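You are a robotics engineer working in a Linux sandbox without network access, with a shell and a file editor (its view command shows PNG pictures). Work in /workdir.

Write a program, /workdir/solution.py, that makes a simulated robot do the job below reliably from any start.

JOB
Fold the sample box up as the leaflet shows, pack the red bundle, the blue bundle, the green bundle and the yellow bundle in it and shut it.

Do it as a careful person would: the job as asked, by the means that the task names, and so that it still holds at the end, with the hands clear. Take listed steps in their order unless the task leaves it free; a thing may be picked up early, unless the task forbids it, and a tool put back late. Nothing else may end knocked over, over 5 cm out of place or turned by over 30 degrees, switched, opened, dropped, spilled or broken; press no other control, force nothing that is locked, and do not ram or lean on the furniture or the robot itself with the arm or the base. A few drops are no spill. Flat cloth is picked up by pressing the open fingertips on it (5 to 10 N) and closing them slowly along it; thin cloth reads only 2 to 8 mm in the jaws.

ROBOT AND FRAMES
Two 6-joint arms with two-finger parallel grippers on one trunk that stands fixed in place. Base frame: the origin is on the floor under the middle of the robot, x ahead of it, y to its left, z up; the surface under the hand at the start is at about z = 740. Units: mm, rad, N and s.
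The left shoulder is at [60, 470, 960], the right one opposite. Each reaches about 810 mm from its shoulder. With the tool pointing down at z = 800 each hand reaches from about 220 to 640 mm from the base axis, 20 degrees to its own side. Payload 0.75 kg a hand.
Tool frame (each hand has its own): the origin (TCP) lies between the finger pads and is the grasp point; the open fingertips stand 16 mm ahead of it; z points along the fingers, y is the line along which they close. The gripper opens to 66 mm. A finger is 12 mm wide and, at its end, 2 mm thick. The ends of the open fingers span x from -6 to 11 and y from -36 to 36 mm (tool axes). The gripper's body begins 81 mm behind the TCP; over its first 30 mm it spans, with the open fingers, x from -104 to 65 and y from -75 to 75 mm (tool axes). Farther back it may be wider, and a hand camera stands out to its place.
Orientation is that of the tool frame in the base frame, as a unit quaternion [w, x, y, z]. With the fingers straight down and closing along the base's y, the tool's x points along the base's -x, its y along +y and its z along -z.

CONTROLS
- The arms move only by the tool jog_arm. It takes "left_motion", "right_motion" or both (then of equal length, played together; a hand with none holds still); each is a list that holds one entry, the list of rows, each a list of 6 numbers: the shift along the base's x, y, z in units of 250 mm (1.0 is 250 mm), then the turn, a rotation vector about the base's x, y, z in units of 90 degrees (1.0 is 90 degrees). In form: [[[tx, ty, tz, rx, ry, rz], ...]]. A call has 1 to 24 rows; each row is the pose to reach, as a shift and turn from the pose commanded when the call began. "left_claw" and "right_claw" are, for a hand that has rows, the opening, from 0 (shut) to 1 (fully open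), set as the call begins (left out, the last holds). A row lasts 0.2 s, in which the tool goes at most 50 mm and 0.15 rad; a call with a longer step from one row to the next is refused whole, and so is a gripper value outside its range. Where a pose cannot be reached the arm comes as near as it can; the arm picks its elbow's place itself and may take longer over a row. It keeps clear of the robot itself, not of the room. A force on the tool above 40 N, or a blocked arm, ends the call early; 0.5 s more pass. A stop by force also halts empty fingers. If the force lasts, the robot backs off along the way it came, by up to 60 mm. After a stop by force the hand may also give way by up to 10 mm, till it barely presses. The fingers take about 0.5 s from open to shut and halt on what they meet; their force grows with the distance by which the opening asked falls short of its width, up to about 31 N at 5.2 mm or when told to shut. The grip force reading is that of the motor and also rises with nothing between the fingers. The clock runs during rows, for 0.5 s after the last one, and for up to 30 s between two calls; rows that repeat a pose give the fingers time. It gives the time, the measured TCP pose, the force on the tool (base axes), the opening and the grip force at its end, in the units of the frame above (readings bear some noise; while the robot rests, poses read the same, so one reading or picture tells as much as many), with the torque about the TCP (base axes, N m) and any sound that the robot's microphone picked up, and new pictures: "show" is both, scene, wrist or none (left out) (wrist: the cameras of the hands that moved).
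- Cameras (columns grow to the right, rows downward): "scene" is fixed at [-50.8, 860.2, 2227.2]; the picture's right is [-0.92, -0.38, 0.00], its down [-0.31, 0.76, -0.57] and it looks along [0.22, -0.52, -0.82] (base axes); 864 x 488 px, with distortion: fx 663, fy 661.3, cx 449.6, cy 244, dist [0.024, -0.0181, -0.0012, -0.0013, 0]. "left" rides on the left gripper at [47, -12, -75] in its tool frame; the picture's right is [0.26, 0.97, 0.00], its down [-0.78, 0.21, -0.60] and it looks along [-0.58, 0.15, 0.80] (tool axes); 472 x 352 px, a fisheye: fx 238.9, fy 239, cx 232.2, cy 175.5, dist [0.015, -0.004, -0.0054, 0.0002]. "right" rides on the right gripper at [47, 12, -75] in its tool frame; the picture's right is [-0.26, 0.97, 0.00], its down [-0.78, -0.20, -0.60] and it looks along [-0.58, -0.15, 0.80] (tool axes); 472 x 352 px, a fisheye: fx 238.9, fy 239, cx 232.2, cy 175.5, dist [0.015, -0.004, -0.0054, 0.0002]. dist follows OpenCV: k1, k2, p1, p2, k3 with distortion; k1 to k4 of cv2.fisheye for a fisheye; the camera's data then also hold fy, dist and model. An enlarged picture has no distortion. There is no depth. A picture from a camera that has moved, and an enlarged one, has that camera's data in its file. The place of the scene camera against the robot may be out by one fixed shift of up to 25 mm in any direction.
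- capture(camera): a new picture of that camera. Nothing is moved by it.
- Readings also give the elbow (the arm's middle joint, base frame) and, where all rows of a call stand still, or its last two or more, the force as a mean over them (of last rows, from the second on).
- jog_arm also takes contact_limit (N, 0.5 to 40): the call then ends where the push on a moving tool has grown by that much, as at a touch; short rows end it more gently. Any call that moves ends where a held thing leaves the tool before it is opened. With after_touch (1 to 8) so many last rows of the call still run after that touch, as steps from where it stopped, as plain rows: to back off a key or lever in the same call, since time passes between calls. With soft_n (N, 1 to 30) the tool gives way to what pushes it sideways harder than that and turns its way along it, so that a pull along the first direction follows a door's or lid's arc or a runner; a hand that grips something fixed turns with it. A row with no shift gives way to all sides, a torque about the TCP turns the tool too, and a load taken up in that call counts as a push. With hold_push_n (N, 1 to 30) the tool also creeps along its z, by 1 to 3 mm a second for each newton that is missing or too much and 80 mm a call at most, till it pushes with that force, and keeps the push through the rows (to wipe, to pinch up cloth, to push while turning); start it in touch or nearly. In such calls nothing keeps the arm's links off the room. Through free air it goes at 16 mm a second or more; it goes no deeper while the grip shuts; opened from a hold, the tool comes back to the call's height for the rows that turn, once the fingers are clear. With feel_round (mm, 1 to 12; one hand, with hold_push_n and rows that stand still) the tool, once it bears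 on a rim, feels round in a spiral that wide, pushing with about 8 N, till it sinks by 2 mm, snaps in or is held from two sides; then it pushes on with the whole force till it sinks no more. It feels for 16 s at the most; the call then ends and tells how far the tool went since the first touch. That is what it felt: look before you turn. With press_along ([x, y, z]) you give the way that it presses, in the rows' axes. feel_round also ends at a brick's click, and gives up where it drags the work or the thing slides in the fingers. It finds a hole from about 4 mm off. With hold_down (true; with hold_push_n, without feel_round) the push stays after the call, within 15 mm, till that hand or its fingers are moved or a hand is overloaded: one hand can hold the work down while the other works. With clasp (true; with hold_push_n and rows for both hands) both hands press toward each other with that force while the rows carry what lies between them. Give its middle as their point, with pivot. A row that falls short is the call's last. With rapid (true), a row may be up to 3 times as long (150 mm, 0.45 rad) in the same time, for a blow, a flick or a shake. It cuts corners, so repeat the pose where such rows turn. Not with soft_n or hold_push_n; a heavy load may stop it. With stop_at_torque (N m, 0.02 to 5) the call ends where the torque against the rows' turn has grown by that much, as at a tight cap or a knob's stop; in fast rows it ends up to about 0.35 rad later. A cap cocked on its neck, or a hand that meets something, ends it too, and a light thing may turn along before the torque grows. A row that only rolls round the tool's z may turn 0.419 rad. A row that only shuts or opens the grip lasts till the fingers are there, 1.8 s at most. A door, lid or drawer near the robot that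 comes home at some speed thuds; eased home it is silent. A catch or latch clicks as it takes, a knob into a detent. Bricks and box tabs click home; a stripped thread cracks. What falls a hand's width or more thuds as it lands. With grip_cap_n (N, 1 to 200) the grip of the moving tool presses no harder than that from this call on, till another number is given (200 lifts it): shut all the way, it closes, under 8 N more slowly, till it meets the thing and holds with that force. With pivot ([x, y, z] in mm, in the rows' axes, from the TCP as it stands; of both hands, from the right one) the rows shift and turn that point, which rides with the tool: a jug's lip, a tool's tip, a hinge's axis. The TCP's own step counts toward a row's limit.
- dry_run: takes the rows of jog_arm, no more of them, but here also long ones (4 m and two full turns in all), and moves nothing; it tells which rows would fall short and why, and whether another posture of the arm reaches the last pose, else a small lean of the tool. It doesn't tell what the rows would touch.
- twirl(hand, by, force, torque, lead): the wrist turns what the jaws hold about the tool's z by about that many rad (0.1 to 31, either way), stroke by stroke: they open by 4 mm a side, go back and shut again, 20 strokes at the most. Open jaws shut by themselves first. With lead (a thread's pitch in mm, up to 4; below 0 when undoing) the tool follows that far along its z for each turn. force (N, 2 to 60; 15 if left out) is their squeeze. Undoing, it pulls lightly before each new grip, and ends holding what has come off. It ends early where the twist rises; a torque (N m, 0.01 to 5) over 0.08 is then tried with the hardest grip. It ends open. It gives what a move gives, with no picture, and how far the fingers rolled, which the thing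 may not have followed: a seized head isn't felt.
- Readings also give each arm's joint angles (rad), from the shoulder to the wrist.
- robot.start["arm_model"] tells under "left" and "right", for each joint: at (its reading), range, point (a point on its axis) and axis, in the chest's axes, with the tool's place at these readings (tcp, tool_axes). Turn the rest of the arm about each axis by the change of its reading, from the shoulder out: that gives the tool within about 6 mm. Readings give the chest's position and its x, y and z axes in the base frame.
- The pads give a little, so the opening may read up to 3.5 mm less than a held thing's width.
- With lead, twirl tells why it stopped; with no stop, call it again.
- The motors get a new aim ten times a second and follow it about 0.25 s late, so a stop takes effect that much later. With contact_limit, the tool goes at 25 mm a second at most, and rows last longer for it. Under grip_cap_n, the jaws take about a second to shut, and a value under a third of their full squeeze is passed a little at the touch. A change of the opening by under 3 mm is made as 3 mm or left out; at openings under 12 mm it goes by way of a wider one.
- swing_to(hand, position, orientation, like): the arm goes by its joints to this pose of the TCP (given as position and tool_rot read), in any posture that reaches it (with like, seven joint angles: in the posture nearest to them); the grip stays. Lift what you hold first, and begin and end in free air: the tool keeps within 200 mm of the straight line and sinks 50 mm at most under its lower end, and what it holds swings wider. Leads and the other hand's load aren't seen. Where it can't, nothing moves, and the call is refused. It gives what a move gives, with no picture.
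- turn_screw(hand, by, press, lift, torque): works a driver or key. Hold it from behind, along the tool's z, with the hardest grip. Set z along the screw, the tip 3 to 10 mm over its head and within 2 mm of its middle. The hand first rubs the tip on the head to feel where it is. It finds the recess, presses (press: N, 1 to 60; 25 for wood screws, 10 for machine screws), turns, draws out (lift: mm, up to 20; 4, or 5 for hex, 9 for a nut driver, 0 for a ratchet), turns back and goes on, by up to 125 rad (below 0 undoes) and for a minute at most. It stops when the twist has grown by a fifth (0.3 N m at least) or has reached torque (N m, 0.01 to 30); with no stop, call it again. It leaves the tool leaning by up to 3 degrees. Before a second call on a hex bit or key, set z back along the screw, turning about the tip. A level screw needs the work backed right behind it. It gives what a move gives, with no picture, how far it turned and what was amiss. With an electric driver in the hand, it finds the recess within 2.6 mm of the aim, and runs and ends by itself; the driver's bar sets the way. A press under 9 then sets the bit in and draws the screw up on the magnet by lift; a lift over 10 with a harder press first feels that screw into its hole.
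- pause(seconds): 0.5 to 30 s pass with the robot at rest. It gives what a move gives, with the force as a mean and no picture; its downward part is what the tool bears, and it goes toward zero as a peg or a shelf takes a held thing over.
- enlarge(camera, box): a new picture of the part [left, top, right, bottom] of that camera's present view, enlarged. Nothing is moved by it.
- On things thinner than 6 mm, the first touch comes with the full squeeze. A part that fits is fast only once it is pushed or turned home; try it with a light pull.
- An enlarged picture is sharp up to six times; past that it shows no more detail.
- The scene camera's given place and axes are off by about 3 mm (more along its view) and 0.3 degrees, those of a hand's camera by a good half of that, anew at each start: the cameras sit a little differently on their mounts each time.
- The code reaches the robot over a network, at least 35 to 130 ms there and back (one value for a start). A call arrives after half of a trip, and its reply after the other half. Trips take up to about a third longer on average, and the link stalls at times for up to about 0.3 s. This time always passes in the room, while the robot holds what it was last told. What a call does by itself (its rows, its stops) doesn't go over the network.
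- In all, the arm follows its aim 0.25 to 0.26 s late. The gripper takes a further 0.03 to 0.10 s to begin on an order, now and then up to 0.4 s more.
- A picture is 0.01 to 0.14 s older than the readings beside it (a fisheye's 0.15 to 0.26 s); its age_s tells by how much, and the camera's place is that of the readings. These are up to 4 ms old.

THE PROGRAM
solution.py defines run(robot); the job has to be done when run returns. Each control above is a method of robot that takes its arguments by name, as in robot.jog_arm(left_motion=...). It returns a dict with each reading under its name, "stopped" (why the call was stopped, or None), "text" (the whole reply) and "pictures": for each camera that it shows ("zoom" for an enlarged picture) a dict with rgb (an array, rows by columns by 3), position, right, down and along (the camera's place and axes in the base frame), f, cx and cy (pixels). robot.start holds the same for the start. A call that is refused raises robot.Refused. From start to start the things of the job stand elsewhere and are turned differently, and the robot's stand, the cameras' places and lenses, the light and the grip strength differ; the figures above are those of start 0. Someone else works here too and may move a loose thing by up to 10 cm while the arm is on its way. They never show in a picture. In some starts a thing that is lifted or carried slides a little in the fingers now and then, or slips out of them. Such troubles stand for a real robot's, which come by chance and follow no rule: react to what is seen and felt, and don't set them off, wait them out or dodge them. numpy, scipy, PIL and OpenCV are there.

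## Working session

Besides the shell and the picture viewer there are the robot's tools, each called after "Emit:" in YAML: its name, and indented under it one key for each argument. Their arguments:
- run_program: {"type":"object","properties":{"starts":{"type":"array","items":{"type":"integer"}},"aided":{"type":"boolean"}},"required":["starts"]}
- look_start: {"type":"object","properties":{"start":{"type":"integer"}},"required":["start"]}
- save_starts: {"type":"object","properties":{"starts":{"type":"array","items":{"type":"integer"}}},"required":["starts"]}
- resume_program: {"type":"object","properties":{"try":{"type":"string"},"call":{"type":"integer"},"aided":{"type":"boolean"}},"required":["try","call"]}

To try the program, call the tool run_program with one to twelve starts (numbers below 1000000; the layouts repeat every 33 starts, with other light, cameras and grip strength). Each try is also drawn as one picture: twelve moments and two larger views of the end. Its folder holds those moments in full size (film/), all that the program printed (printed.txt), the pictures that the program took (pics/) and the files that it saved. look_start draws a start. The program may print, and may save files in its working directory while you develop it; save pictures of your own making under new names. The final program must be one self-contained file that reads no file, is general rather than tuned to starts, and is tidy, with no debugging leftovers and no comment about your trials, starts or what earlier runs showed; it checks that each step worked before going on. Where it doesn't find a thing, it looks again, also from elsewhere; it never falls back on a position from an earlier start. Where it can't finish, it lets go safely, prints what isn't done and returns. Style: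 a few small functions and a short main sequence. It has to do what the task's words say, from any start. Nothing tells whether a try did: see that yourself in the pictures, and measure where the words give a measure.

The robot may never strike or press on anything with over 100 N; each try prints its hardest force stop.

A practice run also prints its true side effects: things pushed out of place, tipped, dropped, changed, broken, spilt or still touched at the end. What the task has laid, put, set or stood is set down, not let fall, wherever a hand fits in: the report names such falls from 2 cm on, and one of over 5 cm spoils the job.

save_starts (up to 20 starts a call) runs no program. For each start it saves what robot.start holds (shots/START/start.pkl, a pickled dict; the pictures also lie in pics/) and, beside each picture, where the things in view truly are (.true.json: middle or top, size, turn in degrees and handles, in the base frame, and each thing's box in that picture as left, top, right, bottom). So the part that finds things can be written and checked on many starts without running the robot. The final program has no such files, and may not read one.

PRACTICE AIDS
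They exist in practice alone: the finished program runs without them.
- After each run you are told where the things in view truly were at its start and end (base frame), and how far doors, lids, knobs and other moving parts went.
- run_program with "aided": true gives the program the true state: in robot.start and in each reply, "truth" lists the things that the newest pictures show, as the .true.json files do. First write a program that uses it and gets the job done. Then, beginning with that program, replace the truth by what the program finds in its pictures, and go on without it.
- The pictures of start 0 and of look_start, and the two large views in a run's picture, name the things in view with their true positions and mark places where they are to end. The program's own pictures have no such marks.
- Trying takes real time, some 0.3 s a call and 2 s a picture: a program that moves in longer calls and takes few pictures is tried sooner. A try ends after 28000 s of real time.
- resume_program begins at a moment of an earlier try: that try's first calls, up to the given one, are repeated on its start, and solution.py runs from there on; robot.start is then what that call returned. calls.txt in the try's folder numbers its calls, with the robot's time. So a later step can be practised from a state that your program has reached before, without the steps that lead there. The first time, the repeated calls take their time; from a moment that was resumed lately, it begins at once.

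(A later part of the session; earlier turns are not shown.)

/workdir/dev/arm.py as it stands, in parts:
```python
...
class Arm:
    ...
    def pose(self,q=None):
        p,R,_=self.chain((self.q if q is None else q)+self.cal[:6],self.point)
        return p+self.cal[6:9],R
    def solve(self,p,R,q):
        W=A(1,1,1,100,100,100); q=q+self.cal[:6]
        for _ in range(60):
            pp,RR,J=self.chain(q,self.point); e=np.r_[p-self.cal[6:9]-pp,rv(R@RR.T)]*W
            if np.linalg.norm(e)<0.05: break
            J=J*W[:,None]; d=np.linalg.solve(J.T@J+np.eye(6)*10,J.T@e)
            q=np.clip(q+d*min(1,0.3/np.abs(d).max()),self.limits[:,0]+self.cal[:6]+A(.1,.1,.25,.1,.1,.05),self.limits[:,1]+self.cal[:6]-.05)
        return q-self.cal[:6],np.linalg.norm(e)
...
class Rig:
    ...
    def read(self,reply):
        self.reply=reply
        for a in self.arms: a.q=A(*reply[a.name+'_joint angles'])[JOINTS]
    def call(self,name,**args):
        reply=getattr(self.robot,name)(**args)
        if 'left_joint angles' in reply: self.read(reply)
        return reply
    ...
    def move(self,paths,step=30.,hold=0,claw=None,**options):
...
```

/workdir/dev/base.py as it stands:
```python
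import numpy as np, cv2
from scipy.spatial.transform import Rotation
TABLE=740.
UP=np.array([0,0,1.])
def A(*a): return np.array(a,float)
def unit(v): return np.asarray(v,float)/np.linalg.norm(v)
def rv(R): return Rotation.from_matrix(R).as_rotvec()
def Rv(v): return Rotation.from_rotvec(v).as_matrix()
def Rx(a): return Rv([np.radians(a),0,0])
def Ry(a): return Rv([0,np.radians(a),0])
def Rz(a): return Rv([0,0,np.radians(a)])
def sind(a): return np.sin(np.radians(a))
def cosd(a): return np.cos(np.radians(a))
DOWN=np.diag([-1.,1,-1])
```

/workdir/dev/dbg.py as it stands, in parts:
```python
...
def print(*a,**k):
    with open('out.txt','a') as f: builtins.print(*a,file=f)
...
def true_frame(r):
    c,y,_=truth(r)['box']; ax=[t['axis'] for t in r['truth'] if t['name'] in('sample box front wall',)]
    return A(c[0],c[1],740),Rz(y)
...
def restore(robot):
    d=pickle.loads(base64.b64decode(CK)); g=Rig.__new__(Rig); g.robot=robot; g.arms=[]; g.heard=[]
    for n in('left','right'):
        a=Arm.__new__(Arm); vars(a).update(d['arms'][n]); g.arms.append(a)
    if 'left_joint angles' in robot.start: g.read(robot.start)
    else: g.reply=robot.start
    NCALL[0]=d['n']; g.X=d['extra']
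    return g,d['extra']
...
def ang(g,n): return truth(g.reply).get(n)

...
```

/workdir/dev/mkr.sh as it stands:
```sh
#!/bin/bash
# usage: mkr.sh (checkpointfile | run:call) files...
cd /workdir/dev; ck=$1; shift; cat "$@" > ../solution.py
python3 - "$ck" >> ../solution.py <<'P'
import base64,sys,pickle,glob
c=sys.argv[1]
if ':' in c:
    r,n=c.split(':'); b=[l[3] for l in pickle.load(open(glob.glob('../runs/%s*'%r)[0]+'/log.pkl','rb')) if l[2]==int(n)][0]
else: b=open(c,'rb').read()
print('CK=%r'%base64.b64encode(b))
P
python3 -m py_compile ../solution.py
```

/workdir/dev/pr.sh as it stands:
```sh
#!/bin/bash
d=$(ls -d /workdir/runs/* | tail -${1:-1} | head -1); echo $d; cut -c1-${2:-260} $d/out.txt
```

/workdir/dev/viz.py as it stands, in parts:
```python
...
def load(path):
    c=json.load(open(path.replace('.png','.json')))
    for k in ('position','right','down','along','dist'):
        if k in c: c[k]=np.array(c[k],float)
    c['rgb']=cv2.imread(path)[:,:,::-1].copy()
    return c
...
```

```bash
cd /workdir/dev; ./pr.sh
```

```text
/workdir/runs/023_start0
25 l 86.5,-53.9,119.4 e 0.5,1.1,-0.6 F 5,-11,0 w66   | 393,-12,741 y-179 t0
27 l 88.4,-56.0,6.1 e 2.4,-1.0,-1.9 F -0,2,3 w66   | 393,-12,741 y-179 t0
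28 l 88.2,-56.1,2.8 e 2.2,-1.1,-0.2 F 0,-1,8 w66   | 393,-12,741 y-179 t0
29 l 88.2,-56.2,2.8 e 2.2,-1.1,-0.2 F -2,4,27 w66   | 393,-12,741 y-179 t0
30 l 90.2,-56.2,2.8 e 4.2,-1.2,-0.2 F -0,-1,26 w62   | 391,-12,742 y-178 t0
31 l 90.6,-57.6,2.6 e -1.9,-1.3,-0.4 F -5,9,14 w54   | 389,-12,742 y-178 t0
32 l 90.9,-56.8,2.4 e -1.6,-0.6,-0.6 F 3,-6,19 w53   | RS=1 389,-12,742 y-178 t0
     1 53.2 9.8 1.2
33 l 90.4,-56.7,3.1 e -2.0,-0.5,0.1 F 2,-4,21 w53   | RS=2 389,-12,742 y-178 t0
     0 53.0 9.2 2.2
34 l 90.3,-57.4,2.2 e -2.1,-1.2,-0.8 F 3,-7,21 w53   | RS=4 389,-12,742 y-178 t0
     -2 53.0 9.2 4.1
35 l 90.7,-57.3,2.5 e -1.7,-1.1,-0.5 F 3,-7,21 w53   | RS=7 389,-12,741 y-178 t0
     -4 53.0 8.6 6.6
36 l 90.5,-56.9,2.5 e -2.0,-0.6,-0.5 F 3,-6,21 w53   | RS=10 389,-12,741 y-178 t0
     -7 52.8 9.2 9.8
37 l 85.8,-57.5,0.9 e -6.7,-1.3,-2.1 F -1,-3,18 w40   | 388,-11,742 y-178 t0
     -10 40.5 1.0 0.0
39 l 82.0,-61.6,-3.3 e -10.4,-5.3,-6.3 F -1,-3,9 w0   | 377,-7,741 y-177 t0
40 l 101.8,-55.8,2.9 e 9.3,0.5,-0.1 F 1,6,11 w65   | 386,-13,742 y-178 t0
41 l 94.6,-55.8,60.4 e 2.1,0.4,-2.6 F 1,-0,-5 w66   | 386,-12,742 y-178 t0
wall 23 calls 41
```

```bash
cd /workdir/dev; cat > e10.py <<'E'
FRONT=np.array([[0,-1,0],[-1,0,0],[0,0,-1.]]).T
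@guarded
def run(robot):
    g,X=restore(robot); L,R=g.arms; box=X['box']
    o,B=A(*box[:2],TABLE),Rv(UP*box[2]); FRAME[0]=(o,B)
    def at(p,Rb,f=(0,0,0)): return (o+B@A(*p),B@Rb,B@A(*f))
    y=-55
    L.point=A(2.5,33,0)
    g.move({L:at((86,y,120),Ry(3)@FRONT)},claw={L:66}); g.call('capture',camera='left')
    for cap,D in((16,18),(21,18),(13,15)):
        print('TRIAL',cap,D); L.point=A(2.5,33,0)
        o,B=true_frame(g.reply); o=o+A(3.9,0.4,0); FRAME[0]=(o,B)
        g.move({L:[at((84,y,20),Ry(3.5)@FRONT),at((84,y,8),Ry(3.5)@FRONT),at((84,y,3),Ry(3.5)@FRONT),at((84,y,3),Ry(3.5)@FRONT,(0,0,-D+4))]},step=10)
        g.move({L:[at((84,y,3),Ry(3.5)@FRONT,(0,0,-D+4))]},claw={L:0},grip_cap_n=9,hold=8)
        L.point=A(2.5,g.reply['left_gripper_width']/2,0); p=(L.pose()[0]-o)@B; p[2]=3
        g.move({L:[at(p,Ry(2)@FRONT,(0,0,-D))]})
        g.move({L:[at(p,Ry(1)@FRONT,(0,0,-D))]},claw={L:0},grip_cap_n=cap,hold=1)
        for ts in ((-2,-6,-10),(-15,-20),(-25,-30),(-35,-40,-45)):
            g.move({L:[at(p,Ry(t)@FRONT,(0,0,-D)) for t in ts]})
            print('    ',ts,g.reply['left_gripper_width'],g.reply['left_grasp_force'],ang(g,'RS'))
            if ang(g,'RS')<3: break
        a=ang(g,'RS')
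        if a>3:
            g.call('pause',seconds=3)
            g.move({L:[at(p,Ry(-15)@FRONT,(0,0,-10))]})
        g.move({L:[at(p+A(0,0,4),Ry(-10)@FRONT)]},claw={L:66},hold=2)
        g.move({L:[at(p+A(0,0,60),Ry(0)@FRONT)]})
        if a>3: break
E
./mkr.sh ../runs/009_start0/ck_cal.pkl base.py model.py fit0.py arm.py dbg.py cal0.py e10.py
```

```text
(no output)
```

Emit:
resume_program:
  try: "009_start0"
  call: 24
  aided: true

```text
start 0: the program ran to its end; ended at 58 s after 14 calls; force stops 0; side effects: none; picture: runs/024_start0/film.png
truly, at the start (base frame, mm): sample box middle [393.0, -12.0, 741.0], turned -179.0 degrees; bundle middle [324.0, 312.0, 752.0], turned -68.0 degrees; sample box inside top [393.0, -14.0, 743.0], turned -179.0 degrees; bundle middle [404.0, 286.0, 752.0], turned 99.0 degrees; bundle middle [435.0, -564.0, 752.0], turned 33.0 degrees; bundle middle [312.0, -465.0, 752.0], turned -85.0 degrees; sample box right side middle [271.0, -15.0, 741.0], turned to 0.0 degrees (shut 90.0, open 0.0); sample box right front ear middle [269.0, 102.0, 741.0], turned to -0.0 degrees (shut 90.0, open 0.0); sample box right back ear middle [274.0, -131.0, 741.0], turned to 0.0 degrees (shut 90.0, open 0.0); sample box right lid wing middle [287.0, -246.0, 741.0], turned to 0.0 degrees (shut 90.0, open 0.0); sample box back wall middle [395.0, -129.0, 741.0], turned to -0.0 degrees (shut 90.0, open 0.0); sample box front wall middle [390.0, 104.0, 741.0], turned to -0.0 degrees (shut 90.0, open 0.0); sample box lid middle [398.0, -240.0, 741.0], turned to 0.0 degrees (shut 90.0, open 0.0); sample box wall top middle [389.0, 132.0, 741.0], turned to -0.0 degrees (shut 90.0, open 0.0); sample box inner wall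 middle [388.0, 159.0, 741.0], turned to 0.0 degrees (shut 90.0, open 0.0); sample box lid flap middle [401.0, -346.0, 741.0], turned to 0.0 degrees (shut 90.0, open 0.0)
truly, at the end (base frame, mm): sample box middle [391.0, -15.0, 742.0], turned -179.0 degrees; bundle middle [324.0, 312.0, 752.0], turned -68.0 degrees; sample box inside top [391.0, -17.0, 743.0], turned -179.0 degrees; bundle middle [404.0, 286.0, 752.0], turned 99.0 degrees; bundle middle [435.0, -564.0, 752.0], turned 33.0 degrees; bundle middle [312.0, -465.0, 752.0], turned -85.0 degrees; sample box right side middle [270.0, -18.0, 744.0], turned to 4.7 degrees (shut 90.0, open 0.0); sample box right front ear middle [267.0, 99.0, 743.0], turned to 0.0 degrees (shut 90.0, open 0.0); sample box front wall middle [388.0, 101.0, 742.0], turned to 0.0 degrees (shut 90.0, open 0.0); sample box wall top middle [388.0, 129.0, 742.0], turned to -0.0 degrees (shut 90.0, open 0.0); sample box lid middle [397.0, -242.0, 741.0], turned to 0.0 degrees (shut 90.0, open 0.0); sample box inner wall middle [387.0, 156.0, 742.0], turned to -0.0 degrees (shut 90.0, open 0.0); sample box right back ear middle [273.0, -134.0, 743.0], turned to 0.0 degrees (shut 90.0, open 0.0); sample box back wall middle [394.0, -131.0, 741.0], turned to -0.0 degrees (shut 90.0, open 0.0); sample box left lid wing middle [508.0, -243.0, 742.0], turned to 0.0 degrees (shut 90.0, open 0.0); sample box right lid wing middle [286.0, -248.0, 742.0], turned to 0.0 degrees (shut 90.0, open 0.0)
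truly, parts that move: sample box right side turns from 90 (shut) to 0 (open) degrees: 0 at the start, 0 to 23.1 on the way, 4.7 at the end; sample box right front ear turns from 90 (shut) to 0 (open) degrees: -0 at the start, -0 to -0 on the way, 0 at the end; sample box right back ear turns from 90 (shut) to 0 (open) degrees: 0 at the start, 0 to 0 on the way, 0 at the end; sample box right lid wing turns from 90 (shut) to 0 (open) degrees: 0 at the start, 0 to 0 on the way, 0 at the end; sample box back wall turns from 90 (shut) to 0 (open) degrees: -0 at the start, -0 to -0 on the way, -0 at the end; sample box front wall turns from 90 (shut) to 0 (open) degrees: -0 at the start, -0 to -0 on the way, 0 at the end; sample box lid turns from 90 (shut) to 0 (open) degrees: 0 at the start, 0 to 0 on the way, 0 at the end; sample box wall top turns from 90 (shut) to 0 (open) degrees: -0 at the start, -0 to -0 on the way, -0 at the end
```

```bash
cd /workdir/dev; ./pr.sh
```

```text
/workdir/runs/024_start0
25 l 86.5,-53.8,120.1 e 0.5,1.2,0.1 F 4,-11,0 w66   | 393,-12,741 y-179 t0
TRIAL 16 18
27 l 85.6,-57.2,3.5 e 1.6,-2.2,0.5 F -2,5,26 w66   | 393,-12,741 y-179 t0
28 l 89.7,-56.6,2.9 e 5.7,-1.6,-0.1 F 2,-1,27 w58   | 390,-12,742 y-178 t0
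29 l 92.3,-57.8,2.3 e -1.3,-1.2,-0.7 F -5,10,15 w54   | 390,-12,742 y-178 t0
30 l 92.8,-57.7,2.3 e -0.8,-1.1,-0.7 F 4,-8,22 w51   | RS=1 390,-12,742 y-178 t0
31 l 92.3,-58.3,1.5 e -1.3,-1.7,-1.5 F 5,-8,26 w51   | RS=13 390,-12,741 y-178 t0
     (-2, -6, -10) 50.6 13.1 12.7
32 l 92.1,-58.0,1.6 e -1.5,-1.4,-1.4 F 5,-8,26 w50   | RS=23 390,-12,741 y-178 t0
     (-15, -20) 49.9 14.0 23.1
33 l 87.2,-60.1,-6.5 e -6.4,-3.6,-9.5 F 1,-2,16 w21   | RS=5 387,-10,742 y-178 t0
     (-25, -30) 21.1 0.1 4.8
34 l 92.5,-64.8,-17.9 e -1.2,-8.2,-20.9 F 8,-8,10 w0   | RS=5 379,-7,742 y-177 t0
     (-35, -40, -45) 0.0 22.1 4.7
36 l 90.3,-65.3,-5.2 e -3.4,-8.7,-8.2 F -7,8,3 w0   | RS=5 375,-5,742 y-177 t0
37 l 93.7,-58.6,3.3 e 0.0,-2.0,-3.7 F -7,11,-5 w66   | RS=5 391,-15,742 y-179 t0
38 l 94.5,-55.7,59.9 e 0.8,0.9,-3.1 F -7,12,-4 w66   | RS=5 391,-15,742 y-179 t0
wall 22 calls 38
```

```bash
cd /workdir/dev; cat > e10.py <<'E'
FRONT=np.array([[0,-1,0],[-1,0,0],[0,0,-1.]]).T
@guarded
def run(robot):
    g,X=restore(robot); L,R=g.arms; box=X['box']
    o,B=A(*box[:2],TABLE),Rv(UP*box[2]); FRAME[0]=(o,B)
    def at(p,Rb,f=(0,0,0)): return (o+B@A(*p),B@Rb,B@A(*f))
    y=-55
    L.point=A(2.5,33,0)
    g.move({L:at((86,y,120),Ry(3)@FRONT)},claw={L:66}); g.call('capture',camera='left')
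    for cap,D,seq in((20,16,((-2,-6,-10),(-15,))),(20,16,((-5,-10,-20),(-30,),(-40,),(-47,)))):
        print('TRIAL',cap,D); L.point=A(2.5,33,0)
        o,B=true_frame(g.reply); o=o+A(3.9,0.4,0); FRAME[0]=(o,B)
        g.move({L:[at((84,y,20),Ry(3.5)@FRONT),at((84,y,8),Ry(3.5)@FRONT),at((84,y,3),Ry(3.5)@FRONT),at((84,y,3),Ry(3.5)@FRONT,(0,0,-D+4))]},step=10)
        g.move({L:[at((84,y,3),Ry(3.5)@FRONT,(0,0,-D+4))]},claw={L:0},grip_cap_n=9,hold=8)
        L.point=A(2.5,26,0); p=(L.pose()[0]-o)@B; p[2]=3
        g.move({L:[at(p,Ry(2)@FRONT,(0,0,-D))]})
        g.move({L:[at(p,Ry(1)@FRONT,(0,0,-D))]},claw={L:0},grip_cap_n=cap,hold=1)
        for ts in seq:
            g.move({L:[at(p,Ry(t)@FRONT,(0,0,-D)) for t in ts]})
            print('    ',ts,g.reply['left_gripper_width'],g.reply['left_grasp_force'],ang(g,'RS'))
            if g.reply['left_gripper_width']<30: break
        g.call('pause',seconds=3)
        g.move({L:[at(p,Ry(ts[-1]/2)@FRONT,(0,0,-10))]})
        g.move({L:[at(p+A(0,0,4),Ry(ts[-1]/2)@FRONT)]},claw={L:66},hold=2)
        g.move({L:[at(p+A(-5,0,10),Ry(0)@FRONT),at(p+A(-5,0,60),Ry(0)@FRONT)]})
    print('FORK'); L.point=A(2.5,0,0)
    o,B=true_frame(g.reply); o=o+A(3.9,0.4,0); FRAME[0]=(o,B)
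    def arc(al,r): return A(96.5+r*cosd(al),y,1.5+r*sind(al))
    g.move({L:[at((120,y,40),FRONT),at((120,y,10),FRONT)]})
    g.move({L:[at((115,y,10),FRONT)]},claw={L:40},grip_cap_n=200,hold=2)
    g.move({L:[at((108,y,14),FRONT)]},claw={L:20},hold=2)
    g.move({L:[at(arc(80,22),FRONT)]},claw={L:0},hold=3)
    for al in(90,100,110,120,130,135,140):
        g.move({L:at(arc(al,22),Ry(80-al)@FRONT,(0,0,-3))})
    g.call('pause',seconds=3)
    g.move({L:at(arc(85,22),FRONT)})
    g.move({L:at(arc(85,22),FRONT)},claw={L:40},hold=2)
    g.move({L:at(arc(85,100),FRONT)})
E
./mkr.sh ../runs/009_start0/ck_cal.pkl base.py model.py fit0.py arm.py dbg.py cal0.py e10.py
```

```text
(no output)
```

Emit:
resume_program:
  try: "009_start0"
  call: 24
  aided: true

```text
start 0: the program ran to its end; ended at 105 s after 39 calls; force stops 0; side effects: none; picture: runs/025_start0/film.png
truly, at the start (base frame, mm): sample box middle [393.0, -12.0, 741.0], turned -179.0 degrees; bundle middle [324.0, 312.0, 752.0], turned -68.0 degrees; sample box inside top [393.0, -14.0, 743.0], turned -179.0 degrees; bundle middle [404.0, 286.0, 752.0], turned 99.0 degrees; bundle middle [435.0, -564.0, 752.0], turned 33.0 degrees; bundle middle [312.0, -465.0, 752.0], turned -85.0 degrees; sample box right side middle [271.0, -15.0, 741.0], turned to 0.0 degrees (shut 90.0, open 0.0); sample box right front ear middle [269.0, 102.0, 741.0], turned to -0.0 degrees (shut 90.0, open 0.0); sample box right back ear middle [274.0, -131.0, 741.0], turned to 0.0 degrees (shut 90.0, open 0.0); sample box right lid wing middle [287.0, -246.0, 741.0], turned to 0.0 degrees (shut 90.0, open 0.0); sample box back wall middle [395.0, -129.0, 741.0], turned to -0.0 degrees (shut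 90.0, open 0.0); sample box front wall middle [390.0, 104.0, 741.0], turned to -0.0 degrees (shut 90.0, open 0.0); sample box lid middle [398.0, -240.0, 741.0], turned to 0.0 degrees (shut 90.0, open 0.0); sample box wall top middle [389.0, 132.0, 741.0], turned to -0.0 degrees (shut 90.0, open 0.0); sample box inner wall middle [388.0, 159.0, 741.0], turned to 0.0 degrees (shut 90.0, open 0.0); sample box lid flap middle [401.0, -346.0, 741.0], turned to 0.0 degrees (shut 90.0, open 0.0)
truly, at the end (base frame, mm): sample box middle [390.0, -20.0, 742.0], turned -179.0 degrees; bundle middle [324.0, 312.0, 752.0], turned -68.0 degrees; sample box inside top [390.0, -22.0, 743.0], turned -179.0 degrees; bundle middle [404.0, 286.0, 752.0], turned 99.0 degrees; bundle middle [435.0, -564.0, 752.0], turned 33.0 degrees; bundle middle [312.0, -465.0, 752.0], turned -85.0 degrees; sample box right side middle [286.0, -21.0, 765.0], turned to 73.3 degrees (shut 90.0, open 0.0); sample box right front ear middle [285.0, 96.0, 765.0], turned to -0.0 degrees (shut 90.0, open 0.0); sample box front wall middle [389.0, 96.0, 742.0], turned to 0.0 degrees (shut 90.0, open 0.0); sample box wall top middle [388.0, 124.0, 742.0], turned to 0.0 degrees (shut 90.0, open 0.0); sample box lid middle [393.0, -247.0, 741.0], turned to 0.0 degrees (shut 90.0, open 0.0); sample box back wall middle [391.0, -136.0, 742.0], turned to -0.0 degrees (shut 90.0, open 0.0); sample box inner wall middle [388.0, 151.0, 742.0], turned to 0.0 degrees (shut 90.0, open 0.0); sample box right back ear middle [288.0, -137.0, 765.0], turned to 0.0 degrees (shut 90.0, open 0.0); sample box left lid wing middle [504.0, -249.0, 742.0], turned to 0.1 degrees (shut 90.0, open 0.0); sample box right lid wing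 middle [282.0, -252.0, 742.0], turned to 0.1 degrees (shut 90.0, open 0.0)
truly, parts that move: sample box right side turns from 90 (shut) to 0 (open) degrees: 0 at the start, 0 to 129.3 on the way, 73.3 at the end; sample box right front ear turns from 90 (shut) to 0 (open) degrees: -0 at the start, -0 to -0 on the way, -0 at the end; sample box right back ear turns from 90 (shut) to 0 (open) degrees: 0 at the start, 0 to 0 on the way, 0 at the end; sample box right lid wing turns from 90 (shut) to 0 (open) degrees: 0 at the start, 0 to 0.1 on the way, 0.1 at the end; sample box back wall turns from 90 (shut) to 0 (open) degrees: -0 at the start, -2.1 to -0 on the way, -0 at the end; sample box front wall turns from 90 (shut) to 0 (open) degrees: -0 at the start, -0 to 0.1 on the way, 0 at the end; sample box lid turns from 90 (shut) to 0 (open) degrees: 0 at the start, -1 to 0 on the way, 0 at the end; sample box wall top turns from 90 (shut) to 0 (open) degrees: -0 at the start, -0 to -0 on the way, 0 at the end
```

```bash
cd /workdir/dev; ./pr.sh
```

```text
/workdir/runs/025_start0
25 l 86.5,-53.8,120.1 e 0.5,1.2,0.1 F 4,-11,0 w66   | 393,-12,741 y-179 t0
TRIAL 20 16
27 l 85.6,-57.2,3.5 e 1.6,-2.2,0.5 F 0,-0,23 w66   | 393,-12,741 y-179 t0
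28 l 88.9,-57.2,2.6 e 4.9,-2.1,-0.4 F 1,2,24 w53   | 389,-12,742 y-178 t0
29 l 95.9,-56.8,2.5 e -0.0,0.4,-0.5 F -4,13,12 w53   | RS=1 389,-12,742 y-178 t0
30 l 97.2,-57.2,2.0 e 1.3,0.0,-1.0 F 4,-8,20 w47   | RS=2 391,-13,742 y-179 t0
31 l 96.8,-58.2,1.4 e 0.9,-1.0,-1.6 F 6,-8,25 w47   | RS=13 391,-13,742 y-179 t0
     (-2, -6, -10) 46.6 17.7 12.6
32 l 96.1,-57.6,1.6 e 0.2,-0.4,-1.4 F 5,-7,24 w47   | RS=17 391,-13,741 y-179 t0
     (-15,) 46.6 18.3 17.4
34 l 96.8,-57.5,2.1 e 0.9,-0.3,-0.9 F -6,10,7 w46   | RS=10 391,-13,742 y-179 t0
35 l 101.4,-59.3,3.7 e 5.5,-2.1,-3.3 F -1,3,-5 w66   | RS=5 393,-13,742 y-179 t0
36 l 91.2,-58.1,60.2 e 0.3,-0.9,-2.8 F 0,-1,-6 w66   | RS=5 393,-13,742 y-179 t0
TRIAL 20 16
37 l 83.3,-56.9,2.9 e -0.7,-1.8,-0.1 F -3,3,23 w66   | RS=5 393,-13,742 y-179 t0
38 l 89.5,-56.1,2.5 e 5.5,-1.0,-0.5 F 3,-6,23 w51   | RS=5 390,-13,742 y-179 t0
39 l 96.2,-56.9,2.1 e -0.4,-0.7,-0.9 F -6,11,13 w51   | RS=6 389,-13,742 y-179 t0
40 l 96.8,-56.9,2.3 e 0.3,-0.8,-0.7 F 3,-6,21 w46   | RS=8 390,-13,742 y-179 t0
41 l 96.1,-57.5,1.0 e -0.4,-1.4,-2.0 F 5,-7,23 w46   | RS=28 390,-13,741 y-179 t0
     (-5, -10, -20) 46.2 18.2 28.2
42 l 96.8,-57.2,1.8 e 0.2,-1.1,-1.2 F 7,-9,23 w45   | RS=39 390,-13,741 y-179 t0
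     (-30,) 45.3 18.5 38.9
43 l 96.5,-57.1,1.1 e 0.0,-1.0,-1.9 F 8,-11,24 w45   | RS=49 390,-13,741 y-179 t0
     (-40,) 45.3 18.6 48.8
44 l 96.5,-57.5,0.9 e -0.0,-1.4,-2.1 F 8,-12,25 w45   | RS=56 390,-13,741 y-179 t0
     (-47,) 44.9 16.7 55.8
46 l 99.3,-57.0,4.7 e 2.7,-0.9,1.7 F 3,-3,11 w38   | RS=34 391,-13,742 y-179 t0
47 l 101.1,-57.3,5.8 e 4.6,-1.2,-1.2 F -6,10,-4 w66   | RS=28 393,-14,741 y-179 t0
48 l 91.5,-56.6,60.6 e -0.0,-0.5,-2.4 F 0,-1,-5 w66   | RS=28 394,-14,742 y-179 t0
FORK
49 l 118.7,-56.9,8.9 e -1.3,-1.9,-1.1 F -2,1,3 w66   | RS=28 394,-14,742 y-179 t0
50 l 114.5,-57.1,8.4 e -0.5,-2.0,-1.6 F 6,-9,3 w40   | RS=28 397,-14,742 y-180 t0
51 l 105.4,-55.1,14.2 e -2.6,-0.1,0.2 F -2,3,1 w21   | RS=31 414,-16,741 y180 t0
   STOP stopped in row 3 (left hand): the held thing left the tool; the commanded pose is now the measured one []
52 l 96.7,-52.3,31.4 e -3.6,2.7,8.3 F 1,-2,2 w8   | RS=58 415,-15,741 y-179 t0
53 l 90.3,-51.9,35.4 e -6.2,3.1,11.9 F 6,-10,18 w7   | RS=70 414,-15,741 y-179 t0
54 l 84.3,-53.1,36.2 e -8.3,1.9,13.0 F 5,-10,19 w7   | RS=81 414,-15,741 y-179 t0
55 l 73.3,-52.7,37.2 e -15.7,2.3,15.0 F -0,-5,16 w6   | RS=97 414,-15,742 y-179 t0
56 l 78.2,-52.9,28.2 e -7.3,2.1,7.7 F 7,-8,11 w2   | RS=129 389,-16,741 y-179 t0
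   MISS left 72.9 [314.6  40.  758.4]
57 l 70.7,-44.8,76.7 e 1.0,-3.1,-10.9 F 11,-12,1 w2   | BW=-2 LD=-1 RS=122 392,-27,775 y180 t12
   MISS left 130.0 [316.   40.  757.1]
58 l 80.8,-55.4,75.9 e 1.8,-1.3,-7.0 F -4,6,2 w2   | BW=-2 LD=-1 RS=126 379,-17,776 y179 t13
   MISS left 158.1 [317.3  40.  755.6]
59 l 84.2,-62.1,88.2 e 2.7,-3.4,-8.0 F 14,-13,3 w2   | BW=-2 LD=-1 RS=127 371,-12,786 y178 t16
61 l 98.3,-49.7,36.6 e -0.1,5.3,13.2 F -3,5,9 w2   | RS=90 390,-20,742 y-179 t0
62 l 98.8,-49.2,37.1 e 0.3,5.8,13.7 F 0,0,-0 w40   | RS=73 390,-20,742 y-179 t0
63 l 105.9,-54.5,99.2 e 0.7,0.5,-1.9 F -0,-1,-5 w40   | RS=73 390,-20,742 y-179 t0
wall 63 calls 63
```

```bash
cd /workdir/dev; cat > off.py <<'E'
import pickle,sys,glob
exec(open('base.py').read()+open('model.py').read()+open('arm.py').read())
np.set_printoptions(precision=2,suppress=True,linewidth=200)
S=pickle.load(open('../shots/0/start.pkl','rb'))
L,R=Arm('left',S),Arm('right',S)
E
cat > o1.py <<'E'
exec(open('off.py').read())
print(L.limits.T); print(L.points,L.axes,L.q0)
FRONT=np.array([[0,-1,0],[-1,0,0],[0,0,-1.]]).T
o,B=A(410,60,740),Rz(180)
for name,arm,x,y,sg,lean in(('RS-L',L,96,-40,1,0),('RS-L',L,96,-40,1,20),('RS-R',R,96,40,1,0),('RS-R',R,96,40,1,-20),('RS-R',R,96,70,1,-30),('LS-L',L,-96,-40,-1,15),('RW-R',R,92,230,1,0),('RW-R',R,92,230,1,-20),('LW-R',R,-92,230,-1,0)):
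  for flip in(0,180):
    q=arm.q0.copy(); out=''
    for t in(3,-15,-30,-40,-50):
        Rb=Ry(sg*t)@Rx(lean)@FRONT@Rz(flip); arm.point=A(2.5,25*np.sign(-sg*Rb[0,1]),0)
        if t==3: q[5]=(q[5]-1.57*np.sign((B@Rb)[1,0])*-1) 
        q,m=arm.solve(o+B@A(x,y,3),B@Rb,q); out+=' %d:[%.1f %.1f %.1f]%s'%(t,*q[3:],'' if m<2 else '!%d'%m)
    print(name,lean,flip,out)
E
python3 o1.py
```

```text
[[-3.05 -1.82  0.03 -3.05 -1.83 -3.05]
 [ 3.05  1.22  3.11  3.05  2.2   3.05]]
[[  60.   470.   911.9]
 [  60.   470.   960. ]
 [ 152.2  295.5 1193.7]
 [ 242.9  123.9 1242. ]
 [ 288.3   38.2 1266.1]
 [ 287.1   40.3 1161.4]] [array([ 0.,  0., -1.]), array([0.88, 0.47, 0.  ]), array([0.88, 0.47, 0.  ]), array([-0.45,  0.86, -0.24]), array([ 0.88,  0.47, -0.  ]), array([ 0.01, -0.02,  1.  ])] [1.08 0.51 0.82 0.   1.84 1.08]
RS-L 0 0  3:[-0.1 0.8 -0.5] -15:[0.2 1.0 -0.8] -30:[0.4 1.3 -0.9] -40:[0.5 1.5 -0.9] -50:[0.6 1.7 -0.9]
RS-L 0 180  3:[-0.1 0.7 -3.0]!63 -15:[0.2 1.0 -3.0]!94 -30:[0.4 1.3 -3.0]!106 -40:[0.5 1.5 -3.0]!109 -50:[0.6 1.7 -3.0]!110
RS-L 20 0  3:[0.8 0.2 3.0]!189 -15:[0.8 0.7 3.0]!197 -30:[0.7 1.0 3.0]!201 -40:[0.8 1.2 3.0]!205 -50:[0.8 1.4 3.0]!209
RS-L 20 180  3:[0.5 0.3 2.0] -15:[0.7 0.7 1.9] -30:[0.7 1.0 1.9] -40:[0.8 1.2 2.0] -50:[0.8 1.4 2.0]
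RS-R 0 0  3:[-0.1 1.0 2.7] -15:[0.2 1.3 2.5] -30:[0.4 1.7 2.5]!22 -40:[0.6 1.8 2.5]!124 -50:[0.8 2.1 2.8]!158
RS-R 0 180  3:[-0.1 1.1 -0.4] -15:[0.2 1.4 -0.6] -30:[0.4 1.7 -0.6]!40 -40:[0.6 1.9 -0.6]!123 -50:[0.9 2.1 -0.3]!169
RS-R -20 0  3:[0.2 0.5 2.5] -15:[0.5 0.9 2.2] -30:[0.7 1.1 2.2] -40:[0.8 1.3 2.3] -50:[0.9 1.5 2.3]
RS-R -20 180  3:[0.2 0.5 -0.7] -15:[0.5 0.9 -0.9] -30:[0.7 1.2 -0.9] -40:[0.8 1.4 -0.9] -50:[0.9 1.5 -0.8]!12
RS-R -30 0  3:[0.9 0.3 1.7] -15:[0.9 0.7 1.8] -30:[0.9 1.0 1.9] -40:[1.0 1.2 2.0] -50:[1.0 1.3 2.1]
RS-R -30 180  3:[0.9 0.3 -1.4] -15:[0.9 0.7 -1.3] -30:[0.9 1.0 -1.2] -40:[1.0 1.2 -1.1] -50:[1.0 1.3 -1.1]
LS-L 15 0  3:[0.3 1.2 -1.1] -15:[0.1 0.7 -1.0] -30:[-0.4 0.3 -0.6] -40:[-1.3 0.3 0.3] -50:[-2.0 0.4 1.0]
LS-L 15 180  3:[0.3 1.1 -3.0]!130 -15:[0.1 0.7 -3.0]!124 -30:[-0.4 0.3 -3.0]!77 -40:[-1.4 0.2 -2.8] -50:[-2.0 0.4 -2.1]
RW-R 0 0  3:[-0.1 0.6 2.6] -15:[0.2 0.9 2.2] -30:[0.4 1.2 2.1] -40:[0.4 1.4 2.1] -50:[0.5 1.6 2.0]
RW-R 0 180  3:[-0.1 0.6 -0.6] -15:[0.2 0.9 -0.9] -30:[0.4 1.2 -1.0] -40:[0.4 1.4 -1.1] -50:[0.5 1.6 -1.1]
RW-R -20 0  3:[0.8 0.3 1.6] -15:[0.7 0.7 1.7] -30:[0.7 1.0 1.8] -40:[0.7 1.2 1.8] -50:[0.7 1.4 1.9]
RW-R -20 180  3:[0.8 0.3 -1.5] -15:[0.7 0.7 -1.4] -30:[0.7 1.0 -1.4] -40:[0.7 1.2 -1.3] -50:[0.7 1.4 -1.3]
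LW-R 0 0  3:[0.0 1.2 2.1] -15:[-0.2 0.8 2.3] -30:[-0.7 0.5 2.8] -40:[-1.2 0.5 3.0]!37 -50:[-1.6 0.6 3.0]!82
LW-R 0 180  3:[0.0 1.2 -1.0] -15:[-0.2 0.8 -0.8] -30:[-0.7 0.5 -0.3] -40:[-1.2 0.5 0.2] -50:[-1.7 0.6 0.7]
```

```bash
cd /workdir; ls; ls dev; ls runs | tail -5; cat dev/base.py dev/model.py dev/fit0.py
```

```text
__pycache__
dev
pics
runs
shots
solution.py
start0
arm.py
base.py
cal0.py
dbg.py
e1.py
e10.py
e2.py
e3.py
e4.py
e5.py
e6.py
e7.py
e8.py
e9.py
fit0.py
kin.py
lib0.py
mk.sh
mkr.sh
model.py
o1.py
off.py
pr.sh
v1.py
v2.py
viz.py
021_start0
022_start0
023_start0
024_start0
025_start0
import numpy as np, cv2
from scipy.spatial.transform import Rotation
TABLE=740.
UP=np.array([0,0,1.])
def A(*a): return np.array(a,float)
def unit(v): return np.asarray(v,float)/np.linalg.norm(v)
def rv(R): return Rotation.from_matrix(R).as_rotvec()
def Rv(v): return Rotation.from_rotvec(v).as_matrix()
def Rx(a): return Rv([np.radians(a),0,0])
def Ry(a): return Rv([0,np.radians(a),0])
def Rz(a): return Rv([0,0,np.radians(a)])
def sind(a): return np.sin(np.radians(a))
def cosd(a): return np.cos(np.radians(a))
DOWN=np.diag([-1.,1,-1])
def mirrored(half): return half+[(-x,y) for x,y in half[::-1]]
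def blank_panels():
    P={'base':(None,(0,0),(0,1),mirrored([(96.5,-91.6),(96.5,91.6)])),
       'FW':('base',(0,-91.6),(0,-1),mirrored([(98,-140.6),(98,-97),(96.5,-91.6)])),
       'WT':('FW',(0,-140.6),(0,-1),mirrored([(94,-147.5),(94,-140.6)])),
       'IW':('WT',(0,-147.5),(0,-1),mirrored([(36,-194.3),(37,-196),(70,-196),(71,-194.3),(91,-194.3),(94,-147.5)])),
       'BW':('base',(0,91.6),(0,1),mirrored([(96.5,91.6),(96.5,140.6)])),
       'LD':('BW',(0,140.6),(0,1),mirrored([(92.6,140.6),(92.6,313.6)])),
       'FL':('LD',(0,313.6),(0,1),mirrored([(87.3,313.6),(75.7,354.3)]))}
    for n,s in(('R',1),('L',-1)):
        side=lambda pts:[(s*x,y) for x,y in pts][::s]
        P[n+'S']=('base',(s*96.5,0),(s,0),side([(96.5,-88.8),(145.8,-88.8),(145.8,88.8),(96.5,88.8)]))
        P[n+'F']=(n+'S',(s*122,-88.1),(0,-1),side([(99.7,-148.3),(133.8,-148.3),(143.6,-128.5),(143.6,-88.8),(99.7,-88.8)]))
        P[n+'B']=(n+'S',(s*122,88.1),(0,1),side([(99.7,88.8),(143.6,88.8),(143.6,125),(133.8,144.7),(99.7,144.7)]))
        P[n+'W']=('LD',(s*92.1,227),(s,0),side([(92.6,147.4),(101,149),(109,154),(117,163),(124,175),(133,192),(133,291),(92.6,307.3)]))
    return P
PANELS=blank_panels(); NAMES=list(PANELS); HINGES=NAMES[1:]
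SLOTS=[[(s*x,y) for x,y in [(35,-87.4),(35,-82.8),(71.5,-82.8),(71.5,-87.4)]][::s] for s in(1,-1)]
def panel_frames(ang):
    F={'base':(np.eye(3),np.array([0,0,1.5]))}
    for n in HINGES:
        parent,pivot,out,_=PANELS[n]; R,t=F[parent]; c=np.array([*pivot,0.])
        Q=Rv(np.cross([*out,0],UP)*np.radians(ang.get(n,0)))
        F[n]=(R@Q,t+R@(c-Q@c))
    return F
def inside(poly,xy):
    a=np.array(poly,float); b=np.roll(a,-1,0); x,y=xy[:,:1],xy[:,1:2]
    cross=((a[:,1]>y)!=(b[:,1]>y))&(x<(b[:,0]-a[:,0])*(y-a[:,1])/(b[:,1]-a[:,1]+1e-12)+a[:,0])
    return cross.sum(1)%2==1
def edge_samples(step=5):
    S=[]
    for k,n in enumerate(NAMES):
        for poly in [PANELS[n][3]]+(SLOTS if n=='base' else []):
            for a,b in zip(poly,poly[1:]+poly[:1]):
                a,b=np.array(a,float),np.array(b,float); L=np.linalg.norm(b-a)
                if L<4.7: continue
                d=(b-a)/L; m=max(1,int(L/step))
                for u in (np.arange(m)+.5)/m:
                    p=a+(b-a)*u; o=np.array([d[1],-d[0]])
                    joined=any(inside(PANELS[j][3],(p+o*0.8)[None])[0] for j in NAMES if j!=n and(PANELS[j][0]==n or PANELS[n][0]==j))
                    if not joined: S.append((k,*p,*o))
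    return np.array(S)
EDGES=edge_samples()
def carried(n): return [n]+[d for c in HINGES if PANELS[c][0]==n for d in carried(c)]
MOVES=np.array([[n in carried(h) for h in HINGES] for n in NAMES])
def lens(c,d):
    x,y,z=d[...,0],d[...,1],d[...,2]; m=c.get('model')
    if m=='fisheye':
        r=np.hypot(x,y); th=np.arctan2(r,z); k=c['dist']; t2=np.minimum(th*th,1.7)
        s=th*(1+t2*(k[0]+t2*(k[1]+t2*(k[2]+t2*k[3]))))/np.maximum(r,1e-9); u,v=x*s,y*s
    else:
        z=np.maximum(z,1e-3); u,v=x/z,y/z
        if m=='radial':
            k1,k2,p1,p2,k3=c['dist']; r2=np.minimum(u*u+v*v,1.5); s=1+r2*(k1+r2*(k2+r2*k3))
            u,v=u*s+2*p1*u*v+p2*(r2+2*u*u), v*s+p1*(r2+2*v*v)+2*p2*u*v
    return np.stack([c['f']*u+c['cx'],c.get('fy',c['f'])*v+c['cy']],-1)
def cam_pose(c): return np.array(c['position'],float),Rotation.from_matrix(np.column_stack([c['right'],c['down'],c['along']])).as_matrix()
def outline(ang,eye):
    """visible silhouette samples: panel, point, outward normal, tangent, whether card lies behind"""
    F=panel_frames(ang); k=EDGES[:,0].astype(int)
    R=np.array([F[n][0] for n in NAMES])[k]; t=np.array([F[n][1] for n in NAMES])[k]
    P=np.einsum('nij,nj->ni',R[:,:,:2],EDGES[:,1:3])+t; O=np.einsum('nij,nj->ni',R[:,:,:2],EDGES[:,3:5]); N=R[:,:,2]
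    v=eye-P; face=np.sign((v*N).sum(1)); cut=np.sign((v*O).sum(1))
    P=P-N*(1.5*face*cut)[:,None]; T=np.cross(N,O)
    v=eye-P; W=np.cross(T,v); W/=np.linalg.norm(W,axis=1)[:,None]
    W*=np.sign((W*(O*0.5-N*(0.5*face*cut)[:,None])).sum(1))[:,None]
    hidden=np.zeros(len(P),bool); backed=hidden.copy()
    for j,n in enumerate(NAMES):
        Rj,tj=F[n]; e=(eye-tj)@Rj
        for off in(0.7,2.5):
            Q=(P+W*off-tj)@Rj; s=(e[2]-1.5*np.sign(e[2]))/(e[2]-Q[:,2]+1e-9)
            hit=inside(PANELS[n][3],e[:2]+(Q[:,:2]-e[:2])*s[:,None])&(s>0)&(k!=j)
            hidden|=hit&(s<1.004); backed|=hit
    m=~hidden
    return k[m],P[m],W[m],T[m],backed[m],F
def channels(c):
    if 'hue' not in c:
        L=np.log(cv2.GaussianBlur(c['rgb'].astype(np.float32),(0,0),0.7)+8)
        c['hue']=L[...,0]-L[...,1]; c['lum']=L.mean(2); c['sat']=L[...,1]-L[...,2]
    return c
def sample(im,uv): return cv2.remap(im,uv[...,0].astype(np.float32),uv[...,1].astype(np.float32),cv2.INTER_LINEAR,borderMode=cv2.BORDER_REPLICATE)
def fit_flat(c,p,R,dbg=False):
    channels(c); h,w=c['hue'].shape; p0,R0=p.copy(),R.copy()
    for reach in(30,30,20,14,10,7,5,3,3):
        k,P,W,T,backed,F=outline({},p)
        uv=lens(c,(P-p)@R); m=(uv>3).all(1)&(uv<[w-4,h-4]).all(1)&~backed
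        P,W,T,uv=P[m],W[m],T[m],uv[m]
        if len(P)<10: return None
        G=np.stack([(lens(c,(P+e*.1-p)@R)-uv)*10 for e in np.eye(3)],-1)
        t=np.einsum('nij,nj->ni',G,T); n=np.c_[t[:,1],-t[:,0]]/np.linalg.norm(t,axis=1)[:,None]
        n*=np.sign((n*np.einsum('nij,nj->ni',G,W)).sum(1))[:,None]
        s=np.arange(-reach-2,reach+2.1,0.5); Q=uv[:,None]+n[:,None]*s[None,:,None]
        H=sample(c['hue'],Q); S=sample(c['sat'],Q)
        g=H[:,:-8]-H[:,8:]; g1=(H[:,3:-5]-H[:,5:-3])
        ok=(H[:,:-8]>0.06)&(H[:,8:]<-0.08)
        sc=np.where(ok,g1,0)*np.exp(-(s[4:-4]/reach)**2); i=sc.argmax(1); r=np.arange(len(i)); good=(sc[r,i]>0.015)&(i>0)&(i<sc.shape[1]-1)
        i=np.clip(i,1,sc.shape[1]-2); a,b,cc=g1[r,i-1],g1[r,i],g1[r,i+1]
        d=s[4:-4][i]+0.5*np.clip(0.5*(a-cc)/(a-2*b+cc-1e-9),-1,1)
        gn=np.einsum('ni,nij->nj',n,G); J=np.c_[-gn,-np.cross(P-p,gn)][good]; d=d[good]
        if len(d)<10: return None
        prior=np.diag([1/20]*3+[1/0.08]*3)**2; x0=np.r_[p0-p,rv(R0@R.T)]; x=np.zeros(6); sg=max(reach/4,0.5)
        for it in range(5):
            wt=1/(1+((d-J@x)/(sg*(3 if it==0 else 1)))**2)**2/sg**2
            Hs=(J.T*wt)@J+prior; x=np.linalg.solve(Hs,(J.T*wt)@d+prior@x0)
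        p=p+x[:3]; R=Rv(x[3:])@R
    e=d-J@x
    return p,R,(np.abs(e)<1).sum(),np.median(np.abs(e)),np.linalg.inv(Hs)
def draw(c,p,R,ang={},S=2):
    im=cv2.resize(c['rgb'],None,fx=S,fy=S,interpolation=cv2.INTER_CUBIC)
    k,P,W,T,b,F=outline(ang,p)
    for (u,v),bb in zip(lens(c,(P-p)@R),b):
        if abs(u)<5000 and abs(v)<5000: cv2.circle(im,(int((u+.5)*S),int((v+.5)*S)),1,(0,0,255) if bb else (255,0,0),-1)
    return im
```

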